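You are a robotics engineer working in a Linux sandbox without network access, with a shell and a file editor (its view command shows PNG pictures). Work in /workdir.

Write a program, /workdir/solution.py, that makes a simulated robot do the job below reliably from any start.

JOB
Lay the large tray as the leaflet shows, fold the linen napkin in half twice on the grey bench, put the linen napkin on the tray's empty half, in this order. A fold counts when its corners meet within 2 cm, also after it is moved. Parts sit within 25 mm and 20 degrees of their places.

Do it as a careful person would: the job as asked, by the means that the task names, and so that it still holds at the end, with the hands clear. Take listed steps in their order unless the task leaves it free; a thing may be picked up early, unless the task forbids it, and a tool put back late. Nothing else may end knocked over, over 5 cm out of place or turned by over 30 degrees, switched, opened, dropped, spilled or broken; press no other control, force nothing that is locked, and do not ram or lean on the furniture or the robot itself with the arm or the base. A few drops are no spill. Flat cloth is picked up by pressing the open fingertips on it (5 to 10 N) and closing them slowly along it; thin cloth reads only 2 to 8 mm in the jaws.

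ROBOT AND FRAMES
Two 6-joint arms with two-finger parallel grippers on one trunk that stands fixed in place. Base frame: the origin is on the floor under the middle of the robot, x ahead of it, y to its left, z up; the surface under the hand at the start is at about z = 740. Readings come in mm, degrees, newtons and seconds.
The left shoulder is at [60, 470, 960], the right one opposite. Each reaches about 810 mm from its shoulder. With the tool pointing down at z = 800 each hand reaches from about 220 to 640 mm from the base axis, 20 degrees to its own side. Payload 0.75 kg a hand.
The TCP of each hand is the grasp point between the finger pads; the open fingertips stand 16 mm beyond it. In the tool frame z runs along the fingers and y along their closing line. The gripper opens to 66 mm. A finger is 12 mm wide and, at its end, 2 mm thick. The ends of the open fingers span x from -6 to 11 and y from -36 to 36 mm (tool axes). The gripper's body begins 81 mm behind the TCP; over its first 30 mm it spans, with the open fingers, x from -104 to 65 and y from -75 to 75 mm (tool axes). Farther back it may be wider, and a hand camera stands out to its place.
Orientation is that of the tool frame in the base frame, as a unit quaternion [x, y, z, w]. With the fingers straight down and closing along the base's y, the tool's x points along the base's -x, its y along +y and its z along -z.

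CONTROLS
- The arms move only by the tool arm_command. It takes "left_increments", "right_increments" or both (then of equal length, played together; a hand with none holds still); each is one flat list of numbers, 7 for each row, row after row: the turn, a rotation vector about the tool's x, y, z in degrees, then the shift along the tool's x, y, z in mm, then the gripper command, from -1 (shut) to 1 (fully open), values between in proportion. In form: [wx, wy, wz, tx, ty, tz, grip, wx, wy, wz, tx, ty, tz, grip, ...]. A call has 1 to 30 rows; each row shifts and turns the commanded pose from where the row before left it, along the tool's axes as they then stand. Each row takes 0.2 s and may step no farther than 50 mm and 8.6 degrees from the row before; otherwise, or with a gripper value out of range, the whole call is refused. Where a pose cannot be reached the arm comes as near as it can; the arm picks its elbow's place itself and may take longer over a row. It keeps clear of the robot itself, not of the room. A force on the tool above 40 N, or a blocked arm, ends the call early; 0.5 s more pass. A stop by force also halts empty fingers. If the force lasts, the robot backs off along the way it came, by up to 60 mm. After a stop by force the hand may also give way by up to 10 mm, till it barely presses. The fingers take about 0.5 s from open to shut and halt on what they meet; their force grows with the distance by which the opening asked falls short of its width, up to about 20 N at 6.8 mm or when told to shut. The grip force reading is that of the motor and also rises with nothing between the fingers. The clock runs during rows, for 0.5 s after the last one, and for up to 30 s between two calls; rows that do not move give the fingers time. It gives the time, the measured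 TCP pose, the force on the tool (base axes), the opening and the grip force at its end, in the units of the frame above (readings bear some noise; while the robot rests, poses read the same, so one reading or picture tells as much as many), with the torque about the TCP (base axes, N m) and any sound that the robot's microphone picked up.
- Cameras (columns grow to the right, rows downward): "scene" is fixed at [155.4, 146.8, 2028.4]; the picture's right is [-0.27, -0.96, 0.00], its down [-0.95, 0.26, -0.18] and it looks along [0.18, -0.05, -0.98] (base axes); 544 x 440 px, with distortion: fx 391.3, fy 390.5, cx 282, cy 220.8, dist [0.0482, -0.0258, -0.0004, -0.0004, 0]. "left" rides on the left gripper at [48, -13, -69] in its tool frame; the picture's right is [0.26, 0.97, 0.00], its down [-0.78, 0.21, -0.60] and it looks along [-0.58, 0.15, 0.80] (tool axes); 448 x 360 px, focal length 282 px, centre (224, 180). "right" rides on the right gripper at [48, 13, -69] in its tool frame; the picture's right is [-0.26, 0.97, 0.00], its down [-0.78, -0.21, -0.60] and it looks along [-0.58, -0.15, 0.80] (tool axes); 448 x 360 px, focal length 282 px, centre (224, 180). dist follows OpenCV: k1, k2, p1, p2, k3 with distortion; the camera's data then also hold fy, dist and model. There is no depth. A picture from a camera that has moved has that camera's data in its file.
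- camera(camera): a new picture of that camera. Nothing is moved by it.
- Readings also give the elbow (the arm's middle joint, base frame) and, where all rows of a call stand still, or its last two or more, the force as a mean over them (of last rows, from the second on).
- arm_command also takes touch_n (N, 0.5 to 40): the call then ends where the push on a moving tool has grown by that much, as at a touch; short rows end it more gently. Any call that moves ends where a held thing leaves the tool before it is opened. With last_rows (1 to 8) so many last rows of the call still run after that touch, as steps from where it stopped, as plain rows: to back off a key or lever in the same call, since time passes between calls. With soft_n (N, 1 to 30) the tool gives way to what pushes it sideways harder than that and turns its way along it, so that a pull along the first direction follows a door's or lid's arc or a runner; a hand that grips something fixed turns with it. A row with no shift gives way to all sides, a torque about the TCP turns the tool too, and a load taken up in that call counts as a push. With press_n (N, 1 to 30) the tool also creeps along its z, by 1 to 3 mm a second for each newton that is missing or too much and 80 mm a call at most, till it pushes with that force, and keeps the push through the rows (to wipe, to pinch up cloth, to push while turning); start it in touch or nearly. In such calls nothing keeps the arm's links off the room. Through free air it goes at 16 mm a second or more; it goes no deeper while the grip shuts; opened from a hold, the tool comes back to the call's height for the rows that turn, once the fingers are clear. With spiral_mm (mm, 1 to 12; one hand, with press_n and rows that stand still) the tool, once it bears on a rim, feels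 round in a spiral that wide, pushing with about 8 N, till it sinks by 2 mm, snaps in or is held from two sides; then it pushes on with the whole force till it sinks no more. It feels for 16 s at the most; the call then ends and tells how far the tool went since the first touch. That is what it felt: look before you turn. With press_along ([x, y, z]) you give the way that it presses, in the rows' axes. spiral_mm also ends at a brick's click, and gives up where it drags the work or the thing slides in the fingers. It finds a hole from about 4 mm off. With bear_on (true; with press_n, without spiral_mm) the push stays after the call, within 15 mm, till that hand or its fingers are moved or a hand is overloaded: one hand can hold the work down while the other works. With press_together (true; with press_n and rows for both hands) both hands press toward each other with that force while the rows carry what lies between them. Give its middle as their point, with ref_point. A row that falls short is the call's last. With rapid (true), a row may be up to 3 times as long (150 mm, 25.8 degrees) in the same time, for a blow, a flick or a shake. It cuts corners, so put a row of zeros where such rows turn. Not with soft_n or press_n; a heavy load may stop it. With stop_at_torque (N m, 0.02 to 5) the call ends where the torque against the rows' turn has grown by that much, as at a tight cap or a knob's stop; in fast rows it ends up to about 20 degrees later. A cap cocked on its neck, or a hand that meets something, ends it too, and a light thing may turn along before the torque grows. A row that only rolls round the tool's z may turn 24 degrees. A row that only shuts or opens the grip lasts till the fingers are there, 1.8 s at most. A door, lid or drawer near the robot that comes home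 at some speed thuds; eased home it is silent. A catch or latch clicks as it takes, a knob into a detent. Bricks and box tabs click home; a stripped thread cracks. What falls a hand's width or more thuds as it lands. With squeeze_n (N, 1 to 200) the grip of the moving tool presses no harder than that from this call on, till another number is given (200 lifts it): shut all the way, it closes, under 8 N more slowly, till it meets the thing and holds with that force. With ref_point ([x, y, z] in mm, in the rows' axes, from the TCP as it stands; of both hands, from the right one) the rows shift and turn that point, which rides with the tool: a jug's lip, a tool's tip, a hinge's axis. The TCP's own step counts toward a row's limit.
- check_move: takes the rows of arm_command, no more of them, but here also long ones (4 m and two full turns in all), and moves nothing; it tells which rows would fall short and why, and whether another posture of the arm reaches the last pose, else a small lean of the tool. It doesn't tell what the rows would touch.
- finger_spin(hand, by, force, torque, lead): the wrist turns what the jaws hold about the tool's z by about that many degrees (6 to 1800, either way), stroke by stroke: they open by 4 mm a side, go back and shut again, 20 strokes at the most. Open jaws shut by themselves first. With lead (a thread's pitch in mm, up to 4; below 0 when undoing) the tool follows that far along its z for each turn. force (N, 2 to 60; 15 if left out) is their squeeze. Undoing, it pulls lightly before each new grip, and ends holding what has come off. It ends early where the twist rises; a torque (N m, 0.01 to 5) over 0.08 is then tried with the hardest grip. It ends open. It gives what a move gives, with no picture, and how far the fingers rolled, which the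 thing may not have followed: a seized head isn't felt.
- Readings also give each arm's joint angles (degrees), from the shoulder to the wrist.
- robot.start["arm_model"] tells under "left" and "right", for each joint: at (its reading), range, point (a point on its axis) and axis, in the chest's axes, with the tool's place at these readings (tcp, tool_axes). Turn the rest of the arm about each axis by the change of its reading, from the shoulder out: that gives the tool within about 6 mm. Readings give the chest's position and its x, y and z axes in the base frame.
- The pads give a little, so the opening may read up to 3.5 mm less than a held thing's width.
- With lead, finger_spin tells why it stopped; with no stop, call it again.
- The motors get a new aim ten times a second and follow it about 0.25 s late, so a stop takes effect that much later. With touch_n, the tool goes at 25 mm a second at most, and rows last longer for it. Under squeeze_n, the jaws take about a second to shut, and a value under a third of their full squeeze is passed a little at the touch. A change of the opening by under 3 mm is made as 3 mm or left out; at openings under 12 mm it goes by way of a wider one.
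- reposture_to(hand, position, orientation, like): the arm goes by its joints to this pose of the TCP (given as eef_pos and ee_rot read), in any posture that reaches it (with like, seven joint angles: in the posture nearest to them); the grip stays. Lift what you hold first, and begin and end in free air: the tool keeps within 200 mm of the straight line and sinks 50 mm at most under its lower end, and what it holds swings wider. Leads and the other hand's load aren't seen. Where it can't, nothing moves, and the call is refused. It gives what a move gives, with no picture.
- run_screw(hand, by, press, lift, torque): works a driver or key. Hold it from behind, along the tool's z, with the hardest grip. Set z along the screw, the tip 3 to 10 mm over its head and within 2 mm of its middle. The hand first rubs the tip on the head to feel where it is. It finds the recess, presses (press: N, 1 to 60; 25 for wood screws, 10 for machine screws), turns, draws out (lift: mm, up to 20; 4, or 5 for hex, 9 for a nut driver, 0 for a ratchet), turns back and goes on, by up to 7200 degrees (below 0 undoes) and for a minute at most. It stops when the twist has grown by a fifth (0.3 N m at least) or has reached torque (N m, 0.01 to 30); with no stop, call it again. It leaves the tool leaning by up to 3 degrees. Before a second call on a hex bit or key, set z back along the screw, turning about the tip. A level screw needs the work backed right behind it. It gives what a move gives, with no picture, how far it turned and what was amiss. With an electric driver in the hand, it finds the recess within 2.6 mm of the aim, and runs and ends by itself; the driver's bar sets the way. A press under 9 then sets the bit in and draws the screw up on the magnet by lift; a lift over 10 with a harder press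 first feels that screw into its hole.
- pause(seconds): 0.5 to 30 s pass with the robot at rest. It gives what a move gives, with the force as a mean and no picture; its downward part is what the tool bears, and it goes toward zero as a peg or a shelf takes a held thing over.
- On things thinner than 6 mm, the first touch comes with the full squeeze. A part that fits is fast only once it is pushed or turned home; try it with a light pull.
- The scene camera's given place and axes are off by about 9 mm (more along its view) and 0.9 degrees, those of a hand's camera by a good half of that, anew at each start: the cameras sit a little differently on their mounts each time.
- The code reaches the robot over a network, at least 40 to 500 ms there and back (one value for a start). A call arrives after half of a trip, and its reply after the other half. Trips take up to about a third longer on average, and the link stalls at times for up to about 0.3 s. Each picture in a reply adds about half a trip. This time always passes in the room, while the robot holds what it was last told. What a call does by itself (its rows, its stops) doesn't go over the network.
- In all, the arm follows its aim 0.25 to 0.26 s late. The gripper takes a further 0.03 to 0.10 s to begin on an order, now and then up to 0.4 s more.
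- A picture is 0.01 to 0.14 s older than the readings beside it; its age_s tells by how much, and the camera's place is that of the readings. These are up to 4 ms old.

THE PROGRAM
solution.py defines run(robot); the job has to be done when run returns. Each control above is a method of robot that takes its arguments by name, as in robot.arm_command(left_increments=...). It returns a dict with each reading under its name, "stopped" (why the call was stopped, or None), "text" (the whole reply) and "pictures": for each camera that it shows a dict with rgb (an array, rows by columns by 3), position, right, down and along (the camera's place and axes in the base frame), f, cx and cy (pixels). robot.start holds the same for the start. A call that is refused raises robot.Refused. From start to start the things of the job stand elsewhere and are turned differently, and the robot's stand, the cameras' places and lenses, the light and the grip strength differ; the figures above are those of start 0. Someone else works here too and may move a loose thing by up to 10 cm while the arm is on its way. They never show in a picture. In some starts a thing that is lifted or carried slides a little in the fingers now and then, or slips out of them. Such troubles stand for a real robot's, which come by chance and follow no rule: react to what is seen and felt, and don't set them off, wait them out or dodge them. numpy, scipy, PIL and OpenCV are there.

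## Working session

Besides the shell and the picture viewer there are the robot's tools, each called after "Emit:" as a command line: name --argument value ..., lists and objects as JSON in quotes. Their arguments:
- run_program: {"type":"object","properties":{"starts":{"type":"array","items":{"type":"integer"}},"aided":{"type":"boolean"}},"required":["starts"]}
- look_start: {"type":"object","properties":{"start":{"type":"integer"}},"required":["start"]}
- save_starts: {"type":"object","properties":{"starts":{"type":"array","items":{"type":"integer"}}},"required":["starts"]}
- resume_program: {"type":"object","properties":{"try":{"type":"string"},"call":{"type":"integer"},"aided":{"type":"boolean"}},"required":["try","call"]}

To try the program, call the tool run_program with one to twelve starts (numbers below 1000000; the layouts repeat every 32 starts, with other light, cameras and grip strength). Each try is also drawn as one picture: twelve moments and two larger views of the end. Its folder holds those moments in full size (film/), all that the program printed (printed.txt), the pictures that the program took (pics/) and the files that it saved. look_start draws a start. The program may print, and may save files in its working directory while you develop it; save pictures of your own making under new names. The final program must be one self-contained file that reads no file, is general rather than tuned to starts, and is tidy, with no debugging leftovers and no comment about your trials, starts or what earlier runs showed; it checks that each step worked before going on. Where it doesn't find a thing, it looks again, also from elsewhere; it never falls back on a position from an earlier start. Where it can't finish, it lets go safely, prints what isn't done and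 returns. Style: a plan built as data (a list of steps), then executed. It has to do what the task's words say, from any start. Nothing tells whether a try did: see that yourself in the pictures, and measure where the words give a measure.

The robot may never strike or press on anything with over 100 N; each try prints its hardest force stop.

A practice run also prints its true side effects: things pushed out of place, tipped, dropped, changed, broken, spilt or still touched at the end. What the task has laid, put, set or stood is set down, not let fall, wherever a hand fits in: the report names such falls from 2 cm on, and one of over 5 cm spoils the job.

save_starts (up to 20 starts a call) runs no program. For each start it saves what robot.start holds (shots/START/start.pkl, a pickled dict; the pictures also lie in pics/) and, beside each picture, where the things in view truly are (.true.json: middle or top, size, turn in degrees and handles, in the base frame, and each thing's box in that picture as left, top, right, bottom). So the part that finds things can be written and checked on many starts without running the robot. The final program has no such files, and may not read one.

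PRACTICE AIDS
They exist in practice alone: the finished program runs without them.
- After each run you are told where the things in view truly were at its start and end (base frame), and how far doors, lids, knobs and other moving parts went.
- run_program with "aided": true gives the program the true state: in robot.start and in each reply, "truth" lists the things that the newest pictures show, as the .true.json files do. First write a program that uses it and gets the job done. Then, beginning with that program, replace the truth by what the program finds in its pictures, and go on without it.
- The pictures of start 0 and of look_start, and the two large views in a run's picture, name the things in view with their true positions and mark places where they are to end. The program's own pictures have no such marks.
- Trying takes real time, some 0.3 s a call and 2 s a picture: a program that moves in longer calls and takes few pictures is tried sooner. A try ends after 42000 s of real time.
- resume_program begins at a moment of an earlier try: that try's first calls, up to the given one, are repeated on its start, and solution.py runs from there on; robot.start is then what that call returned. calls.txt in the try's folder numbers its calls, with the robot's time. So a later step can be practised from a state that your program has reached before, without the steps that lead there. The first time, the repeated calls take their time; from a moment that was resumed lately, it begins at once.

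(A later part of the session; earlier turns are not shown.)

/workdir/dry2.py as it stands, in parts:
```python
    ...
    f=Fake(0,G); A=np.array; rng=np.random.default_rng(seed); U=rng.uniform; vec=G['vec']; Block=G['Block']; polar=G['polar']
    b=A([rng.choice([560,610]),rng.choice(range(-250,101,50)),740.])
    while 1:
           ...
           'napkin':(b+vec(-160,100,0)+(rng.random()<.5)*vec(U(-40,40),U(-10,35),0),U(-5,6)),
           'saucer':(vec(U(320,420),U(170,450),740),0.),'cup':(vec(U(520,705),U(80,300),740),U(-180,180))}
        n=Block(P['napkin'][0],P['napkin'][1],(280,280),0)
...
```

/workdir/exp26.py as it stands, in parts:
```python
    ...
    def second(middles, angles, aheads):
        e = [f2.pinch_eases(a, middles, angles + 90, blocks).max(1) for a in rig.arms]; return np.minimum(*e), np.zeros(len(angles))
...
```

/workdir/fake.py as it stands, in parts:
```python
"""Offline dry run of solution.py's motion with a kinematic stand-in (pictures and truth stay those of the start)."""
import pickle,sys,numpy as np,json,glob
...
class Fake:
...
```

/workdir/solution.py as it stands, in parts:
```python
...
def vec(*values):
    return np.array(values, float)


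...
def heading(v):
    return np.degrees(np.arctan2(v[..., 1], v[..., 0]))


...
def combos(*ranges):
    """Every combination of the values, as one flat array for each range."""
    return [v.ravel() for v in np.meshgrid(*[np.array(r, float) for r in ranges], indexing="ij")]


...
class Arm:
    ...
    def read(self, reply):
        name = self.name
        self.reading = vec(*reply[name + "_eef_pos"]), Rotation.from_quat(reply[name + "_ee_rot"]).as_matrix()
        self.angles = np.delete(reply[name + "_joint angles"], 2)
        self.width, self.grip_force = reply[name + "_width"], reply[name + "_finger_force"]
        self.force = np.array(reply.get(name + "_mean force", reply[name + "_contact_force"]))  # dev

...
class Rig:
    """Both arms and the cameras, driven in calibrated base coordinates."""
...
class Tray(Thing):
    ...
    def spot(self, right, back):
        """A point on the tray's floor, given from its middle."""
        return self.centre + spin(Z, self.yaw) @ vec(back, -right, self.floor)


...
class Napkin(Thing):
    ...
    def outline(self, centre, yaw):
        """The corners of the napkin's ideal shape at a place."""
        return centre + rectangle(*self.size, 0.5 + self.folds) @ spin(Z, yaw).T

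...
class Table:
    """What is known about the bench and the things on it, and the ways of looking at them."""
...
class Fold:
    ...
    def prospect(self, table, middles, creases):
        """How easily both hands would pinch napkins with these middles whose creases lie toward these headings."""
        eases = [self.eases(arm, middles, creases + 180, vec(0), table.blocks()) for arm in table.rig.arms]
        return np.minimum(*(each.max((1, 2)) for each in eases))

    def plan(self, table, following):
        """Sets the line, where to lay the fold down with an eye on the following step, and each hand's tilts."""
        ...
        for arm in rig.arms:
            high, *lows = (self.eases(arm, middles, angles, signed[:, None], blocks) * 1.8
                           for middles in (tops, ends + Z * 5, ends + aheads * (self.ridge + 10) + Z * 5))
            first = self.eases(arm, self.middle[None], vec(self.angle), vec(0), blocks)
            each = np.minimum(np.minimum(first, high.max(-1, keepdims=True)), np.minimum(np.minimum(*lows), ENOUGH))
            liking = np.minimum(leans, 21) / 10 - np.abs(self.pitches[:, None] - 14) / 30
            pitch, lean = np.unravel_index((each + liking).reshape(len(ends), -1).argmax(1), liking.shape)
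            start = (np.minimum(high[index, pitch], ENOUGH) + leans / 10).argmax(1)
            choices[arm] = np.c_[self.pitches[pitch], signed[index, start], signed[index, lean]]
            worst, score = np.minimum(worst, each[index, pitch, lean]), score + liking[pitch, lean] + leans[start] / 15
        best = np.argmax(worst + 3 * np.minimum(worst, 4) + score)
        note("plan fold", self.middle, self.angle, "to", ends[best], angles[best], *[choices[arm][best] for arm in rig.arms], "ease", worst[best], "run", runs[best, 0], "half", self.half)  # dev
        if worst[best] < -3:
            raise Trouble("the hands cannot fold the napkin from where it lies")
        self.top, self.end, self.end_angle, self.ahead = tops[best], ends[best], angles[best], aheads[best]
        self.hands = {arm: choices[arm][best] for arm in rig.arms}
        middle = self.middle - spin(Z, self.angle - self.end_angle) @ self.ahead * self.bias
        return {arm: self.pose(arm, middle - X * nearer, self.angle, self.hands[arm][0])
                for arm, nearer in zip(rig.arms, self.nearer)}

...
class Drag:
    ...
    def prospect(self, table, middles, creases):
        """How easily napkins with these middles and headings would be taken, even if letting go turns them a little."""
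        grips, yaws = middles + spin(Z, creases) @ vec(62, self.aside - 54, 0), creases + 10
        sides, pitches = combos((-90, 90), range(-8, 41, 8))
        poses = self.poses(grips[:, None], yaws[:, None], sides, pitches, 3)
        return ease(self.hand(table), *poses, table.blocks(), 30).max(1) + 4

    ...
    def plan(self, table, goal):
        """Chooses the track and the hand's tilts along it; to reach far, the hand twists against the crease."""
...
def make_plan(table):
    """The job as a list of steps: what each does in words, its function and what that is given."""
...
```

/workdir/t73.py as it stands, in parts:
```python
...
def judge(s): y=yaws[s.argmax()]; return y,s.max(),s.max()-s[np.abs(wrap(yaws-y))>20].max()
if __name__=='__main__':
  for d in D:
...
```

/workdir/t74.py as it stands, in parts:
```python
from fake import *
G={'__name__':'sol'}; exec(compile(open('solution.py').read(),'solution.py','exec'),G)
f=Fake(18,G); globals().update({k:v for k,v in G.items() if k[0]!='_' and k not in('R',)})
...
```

```bash
cd /workdir && cat > t75.py <<'EOF'
import sys
from fake import *
G={'__name__':'sol'}; src=open('solution.py').read()
src=src.replace("        best = np.argmax(worst + 3 * np.minimum(worst, 4) + score)\n","        best = np.argmax(worst + 3 * np.minimum(worst, 4) + score); self.L=locals()\n")
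src=src.replace("            choices[arm] = np.c_","            self.__dict__.setdefault('P',{})[arm.name]=np.c_[np.broadcast_to(first,each.shape)[index,pitch,0],high.max(-1)[index,pitch],lows[0][index,pitch,lean],lows[1][index,pitch,lean]]\n            choices[arm] = np.c_")
exec(compile(src,'solution.py','exec'),G)
f=Fake(18,G); globals().update({k:v for k,v in G.items() if k[0]!='_' and k not in('R',)})
def laid(b,nap,yaw,holder,leaf=(190,-250)):
    t=Table(Rig(f)); b=vec(*b,740)
    t.tray.centre=b+vec(-170,-265,0); t.leaflet.centre=b+vec(*leaf,0); t.holder.centre=vec(*holder,740)
    t.saucer.centre=t.tray.spot(88,39); t.cup.centre=t.saucer.centre+Z*4; t.cup.yaw=180; t.sachet.standing=False; t.sachet.centre=t.tray.spot(86,-79); t.sachet.yaw=90
    t.front=b[0]-364; n=t.napkin; n.centre=vec(*nap,740); n.yaw=yaw; n.corners=n.outline(n.centre,n.yaw); n.waist=(n.corners[::2]+n.corners[1::2])/2
    return t
if __name__=='__main__':
  for args in (((660,-50),(531,58),5,(687,-157)),((660,-100),(497,-9),2.7,(678,-173))):
    t=laid(*args); plan=make_plan(t); first,second=plan[5][2:]; drag=plan[6][3]
    for lays in (None,(range(360,521,10),range(-120,201,20),range(-125,-54,5),(125,145,165))):
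        if lays: first.lays=np.transpose(combos(*lays))
        try: first.plan(t,second)
        except Trouble as e: print(e)
        L=first.L; pr=second.prospect(t,L['ends']-L['aheads']*first.trail,heading(L['aheads']))
        for i in np.argsort(-L['worst'])[:6]: print(L['ends'][i,:2],round(heading(L['aheads'][i])),L['runs'][i],'worst',L['worst'][i].round(1),'next',pr[i].round(1),'L',first.P['left'][i],L['choices'][t.rig.left][i],'R',first.P['right'][i],L['choices'][t.rig.right][i])
        print()
EOF
python3 t75.py
```

```text
the hands cannot fold the napkin from where it lies
[460.  80.] -85 [145.] worst -4.4 next 3.1 L [15.5 35.1 13.4 -0.6] [ -4.  10. -30.] R [ 3.5 -4.4  2.8  2.8] [40. 30. 30.]
[460. -60.] -95 [145.] worst -10.8 next 6.8 L [23.3 68.  26.6 10.1] [ 24. -30.  -0.] R [ -9.  -10.8  -7.6   9.1] [  4. -30. -30.]
[460. -60.] -95 [185.] worst -10.8 next 6.8 L [23.3 70.1 26.6 10.1] [ 24. -30.  -0.] R [ -9.  -10.8  -7.6   9.1] [  4. -30. -30.]
[460. -60.] -95 [165.] worst -10.8 next 6.8 L [23.3 68.1 26.6 10.1] [ 24. -30.  -0.] R [ -9.  -10.8  -7.6   9.1] [  4. -30. -30.]
[460. -40.] -105 [145.] worst -10.8 next 6.8 L [21.  65.9 25.6 10.3] [ 12. -30. -10.] R [ -9.4 -10.8 -10.1  10.6] [ 12. -30. -30.]
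[460. -40.] -95 [165.] worst -10.8 next 6.8 L [21.  69.4 28.2 12. ] [ 12. -30.  -0.] R [ -9.  -10.8  -8.2   9.6] [  0. -30. -30.]

[460.  80.] -85 [125.] worst -0.6 next 3.1 L [15.5 31.3 13.4 -0.6] [ -4.  10. -30.] R [ 6.8 15.5 11.7 11.7] [36. 30. 30.]
[470.  60.] -75 [125.] worst -2.8 next -2.8 L [15.5 44.9 17.5  1.9] [ -4.  10. -30.] R [ 6.8 35.9 15.1 10.7] [36. 30. 20.]
[470.  80.] -80 [125.] worst -3.1 next -3.1 L [15.5 34.6 15.7  1.3] [ -4.  10. -30.] R [ 6.8 25.8 20.3 20.3] [36. 30. 20.]
[470.  80.] -80 [145.] worst -3.1 next -3.1 L [15.5 38.6 15.7  1.3] [ -4.  10. -30.] R [ 6.8 15.7 20.3 20.3] [36. 30. 20.]
[470.  80.] -80 [165.] worst -3.1 next -3.1 L [15.5 39.6 15.7  1.3] [ -4.  20. -30.] R [ 3.5  0.3 14.7 14.7] [40. 30. 20.]
[460.  80.] -85 [145.] worst -4.4 next 3.1 L [15.5 35.1 13.4 -0.6] [ -4.  10. -30.] R [ 3.5 -4.4  2.8  2.8] [40. 30. 30.]

the hands cannot fold the napkin from where it lies
[460.  80.] -85 [145.] worst -4.4 next 3.1 L [11.6 35.1 13.4 -0.6] [ -4.  10. -30.] R [ 3.5 -4.4  2.8  2.8] [40. 30. 30.]
[ 460. -120.] -95 [145.] worst -10.8 next 6.8 L [21.1 61.2 25.5  9.5] [ 20. -30.  20.] R [ 18.2 -10.8  -6.6   7. ] [ 12. -30. -30.]
[ 460. -120.] -95 [185.] worst -10.8 next 6.8 L [21.1 61.9 25.5  9.5] [ 20. -30.  20.] R [ 18.2 -10.8  -6.6   7. ] [ 12. -30. -30.]
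[ 460. -120.] -95 [165.] worst -10.8 next 6.8 L [21.1 60.9 25.5  9.5] [ 20. -30.  20.] R [ 18.2 -10.8  -6.6   7. ] [ 12. -30. -30.]
[ 460. -100.] -105 [145.] worst -10.8 next 2.6 L [21.2 61.2 23.1 11.5] [ 28. -30.  -0.] R [ 18.2 -10.8  10.8  16. ] [ 12. -30. -30.]
[ 460. -100.] -95 [165.] worst -10.8 next 6.8 L [18.6 64.7 29.1 14.8] [ 12. -30.  20.] R [ 16.8 -10.8  -0.5  11.4] [  8. -30. -30.]

[460.  80.] -85 [125.] worst -0.6 next 3.1 L [11.6 31.3 13.4 -0.6] [ -4.  10. -30.] R [16.3 10.3 31.6 24.3] [24. 30. 20.]
[470.  60.] -75 [125.] worst -2.8 next -2.8 L [11.6 44.9 17.5  1.9] [ -4.  10. -30.] R [18.2 25.3 28.1 26.6] [12. 30. 30.]
[470.  80.] -80 [145.] worst -3.1 next -3.1 L [11.6 38.6 15.7  1.3] [ -4.  10. -30.] R [13.2 11.  25.2 15.7] [28. 30. 20.]
[470.  80.] -80 [125.] worst -3.1 next -3.1 L [11.6 34.6 15.7  1.3] [ -4.  10. -30.] R [19.3 11.4 16.9 11.6] [16. 30. 30.]
[470.  80.] -80 [165.] worst -3.1 next -3.1 L [11.6 39.6 15.7  1.3] [ -4.  20. -30.] R [ 3.5  0.3 14.7 14.7] [40. 30. 20.]
[460.  80.] -85 [145.] worst -4.4 next 3.1 L [11.6 35.1 13.4 -0.6] [ -4.  10. -30.] R [ 3.5 -4.4  2.8  2.8] [40. 30. 30.]
```

```bash
cd /workdir && cat > t76.py <<'EOF'
from t75 import *
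for args in (((660,-50),(531,58),5,(687,-157)),((660,-200),(500,-100),0,(678,-300)),((660,50),(500,150),0,(678,-50))):
  for dm in (0,-10):
    t=laid(*args); t.front+=dm; plan=make_plan(t); first,second=plan[5][2:]; drag=plan[6][3]
    print(args,'front',t.front)
    for h in range(-145,-44,10):
        first.lays=np.transpose(combos(range(400,521,10),range(-140,201,20),(h,),(145,165)))
        first.L=None
        try: first.plan(t,second)
        except Trouble as e: pass
        L=first.L
        if not L: print(h,'no room'); continue
        pr=second.prospect(t,L['ends']-L['aheads']*first.trail,heading(L['aheads']))
        for i in np.argsort(-L['worst'])[:1]: print(h,L['ends'][i,:2],L['runs'][i],'worst',L['worst'][i].round(1),'next',pr[i].round(1),'L',first.P['left'][i],L['choices'][t.rig.left][i],'R',first.P['right'][i],L['choices'][t.rig.right][i])
EOF
time python3 t76.py
```

```text
((660, -50), (531, 58), 5, (687, -157)) front 296.0
-145 [420. 100.] [165.] worst -10.8 next 0.5 L [21.  67.1 33.1  9.4] [ 12. -30. -20.] R [ -9.4 -10.8  27.6  19.8] [ 12. -30. -30.]
-135 [440.  40.] [165.] worst -10.8 next -5.1 L [21.  70.7 31.4  9.7] [ 12. -30. -30.] R [ -9.4 -10.8  27.6  27.6] [ 12. -30. -30.]
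-125 [450.   0.] [145.] worst -10.8 next -0.9 L [21.  67.2 30.4 10.5] [ 12. -30. -30.] R [ -9.4 -10.8  24.3  27.6] [ 12. -30. -30.]
-115 [450. -20.] [145.] worst -10.8 next 6.8 L [21.  68.7 32.6 22.6] [ 12. -30. -20.] R [ -9.4 -10.8  14.2  27. ] [ 12. -30. -30.]
-105 [450. -40.] [145.] worst -10.8 next 6.8 L [21.  67.4 27.2 12.6] [ 12. -30. -10.] R [ -9.4 -10.8  -0.5  15.2] [ 12. -30. -30.]
-95 [450. -60.] [145.] worst -10.8 next 6.8 L [22.8 65.7 26.6  9.5] [ 20. -30.  -0.] R [ -9.  -10.8   1.1  13.9] [  4. -30. -30.]
-85 [460.  80.] [145.] worst -4.4 next 3.1 L [15.5 35.1 13.4 -0.6] [ -4.  10. -30.] R [ 3.5 -4.4  2.8  2.8] [40. 30. 30.]
-75 [480.  60.] [145.] worst -6.5 next -6.5 L [15.5 40.3 13.4 -6. ] [ -4.  10. -30.] R [ 6.8 34.4 14.1  9.3] [36. 30. 20.]
-65 [520. 200.] [165.] worst -11.9 next -11.9 L [15.5 47.4 24.9 12.5] [ -4.  30. -20.] R [  1.8 -10.8  -3.3   9.6] [20. 30. 30.]
-55 [520. 200.] [165.] worst -11.8 next -11.8 L [19.6 50.1 24.7 10.3] [  8.  30. -20.] R [  1.8 -10.8  -5.6   3.1] [20. 30. 30.]
-45 [520. 200.] [145.] worst -11.7 next -11.7 L [18.2 66.4 28.4 12. ] [  4.  30. -10.] R [ 6.8 11.9 13.8 14.1] [36. 30. 30.]
((660, -50), (531, 58), 5, (687, -157)) front 286.0
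-145 [410.  60.] [165.] worst -10.8 next -3.9 L [16.9 68.4 37.6  9.3] [  0. -30. -20.] R [ -9.4 -10.8  22.2  12. ] [ 12. -30. -30.]
-135 [430.  20.] [145.] worst -10.8 next -5.8 L [21.  70.8 35.2 12.6] [ 12. -30. -20.] R [ -9.4 -10.8  27.6  27.6] [ 12. -30. -30.]
-125 [440.   0.] [145.] worst -10.8 next 2.5 L [21.  69.2 21.4  9.7] [ 12. -30. -30.] R [ -9.4 -10.8  27.4  27.6] [ 12. -30. -30.]
-115 [440. -20.] [145.] worst -10.8 next 6.8 L [21.  70.3 17.7  9.2] [ 12. -30. -30.] R [ -9.4 -10.8  18.2  27.6] [ 12. -30. -30.]
-105 [440. -40.] [145.] worst -10.8 next 6.8 L [21.  68.9 28.8 14.7] [ 12. -30. -10.] R [ -9.4 -10.8   5.9  19.2] [ 12. -30. -30.]
-95 [440. -60.] [145.] worst -10.8 next 6.8 L [22.8 65.7 27.7 11.5] [ 20. -30.  -0.] R [ -9.1 -10.8  -0.8  12.6] [  8. -30. -30.]
-85 [450.  80.] [145.] worst -0.1 next 4.7 L [15.5 35.9 17.6  5.7] [ -4.  20. -30.] R [ 6.8 -0.1  3.1  6.1] [36. 30. 30.]
-75 [470.  60.] [145.] worst -2.8 next -2.8 L [15.5 42.4 17.5  1.9] [ -4.  10. -30.] R [ 6.8 35.5 15.1 10.7] [36. 30. 20.]
-65 [480.  20.] [145.] worst -8.1 next -8.1 L [15.5 54.9 16.6 -4.6] [ -4.  10. -30.] R [ 5.5 45.8  7.8 13.8] [28. 30. 30.]
-55 [520. 200.] [145.] worst -11.8 next -11.8 L [19.6 50.8 24.7 10.3] [  8.  30. -20.] R [ 0.1 -2.2  4.9 -2.6] [44. 30. 20.]
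-45 [520. 200.] [145.] worst -11.7 next -11.7 L [18.2 66.4 28.4 12. ] [  4.  30. -10.] R [ 6.8 11.9 13.8 14.1] [36. 30. 30.]
((660, -200), (500, -100), 0, (678, -300)) front 296.0
-145 [430. 120.] [145.] worst -10.8 next 0.1 L [ 8.6 72.7 14.   8.9] [ 24. -30. -20.] R [ 24.7 -10.8  24.2  26. ] [ 12. -30. -30.]
-135 [450.  60.] [165.] worst -10.8 next -5.0 L [10.2 71.2 29.  12.7] [ 28. -30. -20.] R [ 24.7 -10.8  23.4  36.3] [ 12. -30. -30.]
-125 [460.   0.] [165.] worst -10.8 next -5.7 L [10.2 61.3 28.9  9.1] [ 28. -30. -20.] R [ 24.7 -10.8  20.9  33.4] [ 12. -30. -30.]
-115 [460.   0.] [165.] worst -10.8 next 8.1 L [ 8.6 74.5 23.8  9.2] [ 24. -30. -20.] R [ 24.7 -10.8   3.5  20. ] [ 12. -30. -30.]
-105 [ 460. -140.] [145.] worst -10.8 next -7.2 L [10.2 57.  29.4 17.6] [ 28. -30.  20.] R [ 24.7 -10.8  17.7   6.8] [ 12. -30. -30.]
-95 [460. -20.] [165.] worst -10.8 next 14.8 L [10.2 66.2 19.5 15. ] [ 28. -30. -10.] R [ 23.3 -10.8 -10.7   9.3] [ -4. -30. -30.]
-85 [460.  80.] [145.] worst -9.0 next 3.1 L [-9.  35.1 13.4 -0.6] [ -4.  10. -30.] R [ 3.5 -4.4  2.8  2.8] [40. 30. 30.]
-75 [480.  60.] [145.] worst -9.0 next -6.5 L [-9.  40.3 13.4 -6. ] [ -4.  10. -30.] R [24.7 14.  30.3 28.7] [12. 30. 30.]
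-65 [520. 200.] [165.] worst -11.9 next -11.9 L [-1.1 32.7 12.4 -3. ] [ 12.  20. -30.] R [ 19.3 -10.8  -3.3   9.6] [20. 30. 30.]
-55 [520. 200.] [165.] worst -11.8 next -11.8 L [ 3.5 43.3 21.1  8.4] [ 16.  30. -30.] R [ 19.3 -10.8  -5.6   3.1] [20. 30. 30.]
-45 [520. 200.] [165.] worst -11.7 next -11.7 L [ 8.6 51.  24.5 12.2] [ 24.  30. -30.] R [ 6.8  5.3 13.8 14.1] [36. 30. 30.]
((660, -200), (500, -100), 0, (678, -300)) front 286.0
-145 [410. 140.] [145.] worst -10.8 next 4.7 L [10.2 75.3 22.9 18.5] [ 28. -10.  10.] R [ 24.7 -10.8  23.7  25.6] [ 12. -30. -30.]
-135 [440.  60.] [165.] worst -10.8 next -0.3 L [10.2 72.   9.8 14.3] [ 28. -30. -10.] R [ 24.7 -10.8  26.3  35.8] [ 12. -30. -30.]
-125 [450.  40.] [165.] worst -10.8 next 5.7 L [10.2 65.3 27.5  9.1] [ 28. -30. -10.] R [ 24.7 -10.8  14.9  29.3] [ 12. -30. -30.]
-115 [450. -60.] [145.] worst -10.8 next 0.9 L [ 8.6 66.4 22.  14.3] [ 24. -30. -10.] R [ 24.7 -10.8  22.4  27.3] [ 12. -30. -30.]
-105 [ 440. -140.] [145.] worst -10.8 next -0.4 L [10.2 59.5 16.1  8.8] [ 28. -30.  10.] R [ 24.7 -10.8  13.2   2.6] [ 12. -30. -30.]
-95 [ 440. -140.] [145.] worst -10.8 next 8.5 L [ 8.6 55.4 17.3 14.2] [ 24. -30.  30.] R [ 24.7 -10.8   9.9  -0. ] [ 12. -30. -30.]
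-85 [450.  80.] [145.] worst -9.0 next 4.7 L [-9.  34.3 13.1 -1.1] [  0.  10. -30.] R [ 6.8 -0.1  3.1  6.1] [36. 30. 30.]
-75 [470.  60.] [145.] worst -9.0 next -2.8 L [-9.  39.4 13.7 -5.1] [  0.  10. -30.] R [24.7 16.8 28.1 26.6] [12. 30. 30.]
-65 [480.  20.] [145.] worst -9.0 next -8.1 L [-9.  54.9 16.6 -4.6] [ -4.  10. -30.] R [24.7 41.5 40.4 42. ] [12. 30. 30.]
-55 [520. 200.] [165.] worst -11.8 next -11.8 L [ 3.5 43.3 21.1  8.4] [ 16.  30. -30.] R [ 19.3 -10.8  -5.6   3.1] [20. 30. 30.]
-45 [520. 200.] [165.] worst -11.7 next -11.7 L [ 8.6 51.  24.5 12.2] [ 24.  30. -30.] R [ 6.8  5.3 13.8 14.1] [36. 30. 30.]
((660, 50), (500, 150), 0, (678, -50)) front 296.0
-145 [420. 140.] [145.] worst -10.8 next 4.0 L [29.5 72.8 25.7  9.4] [ 12. -30. -20.] R [ -9.3 -10.8  21.1  27.6] [ 12. -30. -30.]
-135 [440. 120.] [145.] worst -10.8 next 7.4 L [29.5 71.7 31.4  9.7] [ 12. -30. -30.] R [ -9.3 -10.8   8.8  25.9] [ 12. -30. -30.]
-125 [450. 100.] [145.] worst -10.8 next 9.9 L [29.5 75.3 30.4 10.5] [ 12. -30. -30.] R [ -9.1 -10.8  -6.6  17.8] [  8. -30. -30.]
-115 [450.  80.] [145.] worst -10.8 next 6.8 L [29.5 79.6 26.7 12.1] [ 12. -30. -30.] R [ -9.  -10.8  -9.9  15.9] [ -4. -30. -30.]
-105 [520. 160.] [165.] worst -16.0 next -12.3 L [29.5 80.7 42.  42. ] [ 12. -30. -30.] R [ -9.  -10.8 -16.  -16. ] [  4. -30. -10.]
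-95 [460. 180.] [165.] worst -16.0 next -12.3 L [29.5 78.7 42.  42. ] [ 12. -30. -30.] R [ -9.  -10.8 -16.  -16. ] [  4. -30. -10.]
-85 [460.  80.] [145.] worst -4.4 next 1.5 L [27.1 35.1 13.4 -0.6] [ -4.  10. -30.] R [ 3.5 -4.4  2.8  2.8] [40. 30. 30.]
-75 [480.  60.] [165.] worst -6.5 next -6.5 L [27.1 43.4 13.4 -6. ] [ -4.  20. -30.] R [ 4.3 27.  14.1  9.3] [36. 30. 20.]
-65 [520. 200.] [165.] worst -11.9 next -11.9 L [27.1 47.4 24.9 12.5] [ -4.  30. -20.] R [-10.1 -10.8  -3.3   9.6] [20. 30. 30.]
-55 [520. 200.] [165.] worst -11.8 next -11.8 L [29.  50.1 24.7 10.3] [  8.  30. -20.] R [-10.1 -10.8  -5.6   3.1] [20. 30. 30.]
-45 [520. 200.] [165.] worst -11.7 next -11.7 L [28.4 68.  28.4 12. ] [  4.  30. -10.] R [ 4.3  5.3 11.7  7.5] [36. 30. 30.]
((660, 50), (500, 150), 0, (678, -50)) front 286.0
-145 [410. 140.] [145.] worst -10.8 next 4.7 L [27.8 74.5 37.6  9.3] [  0. -30. -20.] R [ -9.3 -10.8  23.7  25.6] [ 12. -30. -30.]
-135 [430. 120.] [145.] worst -10.8 next 8.1 L [29.5 73.8 35.2 12.6] [ 12. -30. -20.] R [ -9.3 -10.8  12.7  27.6] [ 12. -30. -30.]
-125 [440. 100.] [145.] worst -10.8 next 11.0 L [29.5 77.4 21.4  9.7] [ 12. -30. -30.] R [ -9.3 -10.8  -3.9  18.6] [ 12. -30. -30.]
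-115 [440.  80.] [145.] worst -10.8 next 6.8 L [29.5 79.4 17.7  9.7] [ 12. -30. -30.] R [ -9.  -10.8  -5.7  17.3] [  0. -30. -30.]
-105 [520. 160.] [145.] worst -16.0 next -12.3 L [29.5 79.  42.  42. ] [ 12. -30. -30.] R [ -9.  -10.8 -16.  -16. ] [  4. -30. -10.]
-95 [460. 180.] [165.] worst -16.0 next -12.3 L [29.5 78.7 42.  42. ] [ 12. -30. -30.] R [ -9.  -10.8 -16.  -16. ] [  4. -30. -10.]
-85 [450.  80.] [145.] worst -0.1 next 3.5 L [27.1 35.9 17.6  5.7] [ -4.  20. -30.] R [ 4.3 -0.1  3.1  6.1] [36. 30. 30.]
-75 [470.  60.] [165.] worst -3.3 next -3.3 L [27.1 46.4 17.5  1.9] [ -4.  20. -30.] R [ 4.3 28.3 15.1 10.7] [36. 30. 20.]
-65 [520. 200.] [165.] worst -11.9 next -11.9 L [27.1 47.4 24.9 12.5] [ -4.  30. -20.] R [-10.1 -10.8  -3.3   9.6] [20. 30. 30.]
-55 [520. 200.] [145.] worst -11.8 next -11.8 L [29.  50.8 24.7 10.3] [  8.  30. -20.] R [ 0.1 -2.2  4.9 -2.6] [44. 30. 20.]
-45 [520. 200.] [165.] worst -11.7 next -11.7 L [28.4 68.  28.4 12. ] [  4.  30. -10.] R [ 4.3  5.3 11.7  7.5] [36. 30. 30.]
real	0m24.732s
user	0m22.424s
sys	0m2.336s
```

```bash
cd /workdir && nproc && sed -e 's/rng.choice(\[560,610\])/BX/g' -e 's/^from fake import \*/from fake import *\nBX=int(sys.argv[3])/' -e "s/'saucer':(vec(U(320,420),U(170,450),740),0.),'cup':(vec(U(520,705),U(80,300),740)/'saucer':(vec(U(320,450),U(170,450),740),0.),'cup':(vec(U(520,705),U(80,400),740)/" dry2.py > dry4.py && (for k in 0 1 2 3; do python3 dry4.py $((k*6)) $((k*6+6)) 660 > tmp/d4_$k.txt & done; wait; cat tmp/d4_?.txt | cut -c1-260)
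```

```text
2
0 [660, 50] [-160, 100] sau10 sau8 cup30 cup9 sug2 sug3 fol-4 TROUBLE fold the napkin in half the hands cannot fold the napkin from where it lies
1 [660, -100] [-155, 107] sau10 sau8 cup15 cup9 sug4 fol-4 TROUBLE fold the napkin in half the hands cannot fold the napkin from where it lies
2 [660, 50] [-160, 100] sau10 sau8 cup26 cup7 sug4 fol-4 TROUBLE fold the napkin in half the hands cannot fold the napkin from where it lies
3 [660, -250] [-190, 100] sau10 sau10 cup11 cup9 sug4 fol-10 TROUBLE fold the napkin in half the hands cannot fold the napkin from where it lies
4 [660, 0] [-169, 105] sau10 sau8 cup13 cup9 sug4 fol-4 TROUBLE fold the napkin in half the hands cannot fold the napkin from where it lies
5 [660, 0] [-160, 100] sau10 sau8 cup24 cup9 sug4 fol-4 TROUBLE fold the napkin in half the hands cannot fold the napkin from where it lies
6 [660, -100] [-132, 94] sau10 sau8 cup23 cup9 sug0 fol-4 TROUBLE fold the napkin in half the hands cannot fold the napkin from where it lies
7 [660, 0] [-160, 100] sau10 sau8 cup15 cup9 TROUBLE lay the sugar sachet in front of the saucer no hand can take the sugar sachet from where it is
8 [660, 0] [-135, 132] sau10 sau8 cup11 cup9 sug4 fol-4 TROUBLE fold the napkin in half the hands cannot fold the napkin from where it lies
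9 [660, -100] [-160, 100] sau10 sau8 cup18 cup9 sug4 fol-4 TROUBLE fold the napkin in half the hands cannot fold the napkin from where it lies
10 [660, 50] [-188, 102] sau10 sau8 cup12 cup7 TROUBLE lay the sugar sachet in front of the saucer no hand can take the sugar sachet from where it is
11 [660, -200] [-124, 117] sau10 sau9 cup9 cup9 sug4 fol-10 TROUBLE fold the napkin in half the hands cannot fold the napkin from where it lies
12 [660, -50] [-160, 100] sau10 sau8 cup20 cup9 TROUBLE lay the sugar sachet in front of the saucer no hand can take the sugar sachet from where it is
13 [660, 50] [-160, 100] sau10 sau8 cup17 cup9 sug4 fol-4 TROUBLE fold the napkin in half the hands cannot fold the napkin from where it lies
14 [660, -200] [-146, 91] sau6 sau10 cup22 cup8 sug4 fol-10 TROUBLE fold the napkin in half the hands cannot fold the napkin from where it lies
15 [660, 100] [-185, 94] sau10 sau6 cup14 cup9 TROUBLE lay the sugar sachet in front of the saucer no hand can take the sugar sachet from where it is
16 [660, -50] [-160, 100] sau10 sau8 cup10 cup9 sug4 fol-4 TROUBLE fold the napkin in half the hands cannot fold the napkin from where it lies
17 [660, 50] [-185, 113] sau10 sau8 cup15 cup9 sug4 fol-4 TROUBLE fold the napkin in half the hands cannot fold the napkin from where it lies
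18 [660, 100] [-160, 100] sau10 sau6 cup14 cup9 TROUBLE lay the sugar sachet in front of the saucer no hand can take the sugar sachet from where it is
19 [660, -50] [-160, 100] sau10 sau8 cup17 cup9 sug4 fol-4 TROUBLE fold the napkin in half the hands cannot fold the napkin from where it lies
20 [660, -150] [-160, 100] sau10 sau9 cup18 cup9 sug4 fol-4 TROUBLE fold the napkin in half the hands cannot fold the napkin from where it lies
21 [660, -150] [-123, 120] sau10 sau9 cup23 cup9 sug4 fol-10 TROUBLE fold the napkin in half the hands cannot fold the napkin from where it lies
22 [660, 50] [-160, 100] sau10 sau8 cup9 cup4 sug4 fol-4 TROUBLE fold the napkin in half the hands cannot fold the napkin from where it lies
23 [660, -250] [-145, 95] sau10 sau10 cup17 cup9 sug4 fol-10 TROUBLE fold the napkin in half the hands cannot fold the napkin from where it lies
```

```bash
cd /workdir && grep -h "^front" runs/064_start42[0-9]/notes.txt | cut -c1-30; grep -h "plan fold" runs/064_start4*/notes.txt | cut -c1-170; cat sub.py; cat src/b_see.py | head -5 >/dev/null
```

```text
front 190.12 0.2 [ 1  0  1  0 
front 233.88 0.3 [ 1  1  0  0 
front 247.88 0.23 [ 2  1  2  2
front 191.88 0.29 [ 2  0  1  2
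front 191.88 0.25 [ 2  2  2  2
front 242.62 0.25 [ 0  0  0  1
front 240.88 0.2 [ 0  0  0  0 
plan fold [397.9 -48.8 740. ] 92.24 to [400.  20. 740.] 5.0 [ -4.  30. -30.] [12. 30. 20.] ease 8.73 run 185.0 half 124.0
plan fold [396.1  63.  740. ] 93.29 to [470.   0. 740.] 90.0 [36. 30. 10.] [36. 30. 10.] ease 9.0 run 230.0 half 40.86
plan fold [450.5 -46.9 740. ] 91.6 to [400.  20. 740.] 5.0 [ -4.  30. -30.] [12. 30. 20.] ease 8.91 run 185.0 half 124.0
plan fold [399.   65.2 740. ] 93.53 to [470.   0. 740.] 90.0 [36. 30. 10.] [36. 30. 10.] ease 9.0 run 230.0 half 38.93
plan fold [341.7 234.9 740. ] 89.35 to [400.  80. 740.] 5.0 [  4.  30. -20.] [20. 30. 20.] ease 4.91 run 145.0 half 123.94
plan fold [403.6 119.1 740. ] 93.69 to [470. 100. 740.] 75.0 [36. 30. 10.] [36. 30.  0.] ease 6.33 run 230.0 half 37.9
plan fold [400.9  -3.5 740. ] 91.23 to [400.  20. 740.] 5.0 [ -4.  30. -30.] [12. 30. 20.] ease 8.8 run 185.0 half 123.95
plan fold [388.9  65.7 740. ] 94.96 to [470.   0. 740.] 90.0 [36. 30. 10.] [36. 30. 10.] ease 9.0 run 230.0 half 40.41
plan fold [ 444.5 -152.2  740. ] 92.07 to [ 400. -120.  740.] 165.0 [ 16. -30.  20.] [  0. -30. -20.] ease 5.37 run 145.0 half 124.0
plan fold [399.6 -90.4 740. ] 83.79 to [470.   0. 740.] 90.0 [36. 30. 10.] [36. 30. 10.] ease 9.0 run 230.0 half 43.05
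plan fold [446.3  40.4 740. ] 98.23 to [440.  40. 740.] 15.0 [ -4.  30. -30.] [12. 30. 30.] ease 7.74 run 185.0 half 124.0
plan fold [433.6  84.2 740. ] 104.6 to [470.  20. 740.] 90.0 [36. 30. 10.] [44. 30. 10.] ease 5.78 run 230.0 half 38.7
plan fold [381.5 -52.5 740. ] 87.33 to [400.  20. 740.] 5.0 [ -4.  30. -30.] [12. 30. 20.] ease 9.0 run 185.0 half 123.95
plan fold [395.3  61.4 740. ] 95.56 to [470.   0. 740.] 90.0 [36. 30. 10.] [36. 30. 10.] ease 9.0 run 230.0 half 40.84
plan fold [493.3 -79.2 740. ] 100.58 to [ 400. -120.  740.] 165.0 [  8. -30.  10.] [  0. -30. -20.] ease 9.0 run 145.0 half 123.96
plan fold [415.2 -77.1 740. ] 74.41 to [470.   0. 740.] 90.0 [36. 30. 10.] [36. 30. 10.] ease 9.0 run 230.0 half 40.35
plan fold [467.6 -81.6 740. ] 93.63 to [ 400. -120.  740.] 165.0 [  8. -30.  10.] [  0. -30. -20.] ease 8.76 run 145.0 half 123.87
plan fold [410.6 -75.7 740. ] 73.11 to [470.   0. 740.] 90.0 [36. 30. 10.] [36. 30. 10.] ease 9.0 run 230.0 half 42.79
plan fold [374.2 -50.7 740. ] 86.36 to [400.  20. 740.] 5.0 [ -4.  30. -30.] [12. 30. 20.] ease 8.83 run 185.0 half 124.0
plan fold [401.4  62.3 740. ] 93.7 to [470.   0. 740.] 90.0 [36. 30. 10.] [36. 30. 10.] ease 9.0 run 230.0 half 39.69
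plan fold [448.1  56.9 740. ] 93.1 to [400.  20. 740.] 5.0 [ -4.  30. -30.] [12. 30. 20.] ease 8.59 run 185.0 half 123.68
plan fold [400.8  61.  740. ] 94.63 to [470.   0. 740.] 90.0 [36. 30. 10.] [36. 30. 10.] ease 9.0 run 230.0 half 39.19
def sub(path, old, new):
    s=open(path).read(); assert s.count(old)==1, (path, s.count(old), old); open(path,'w').write(s.replace(old,new))
```

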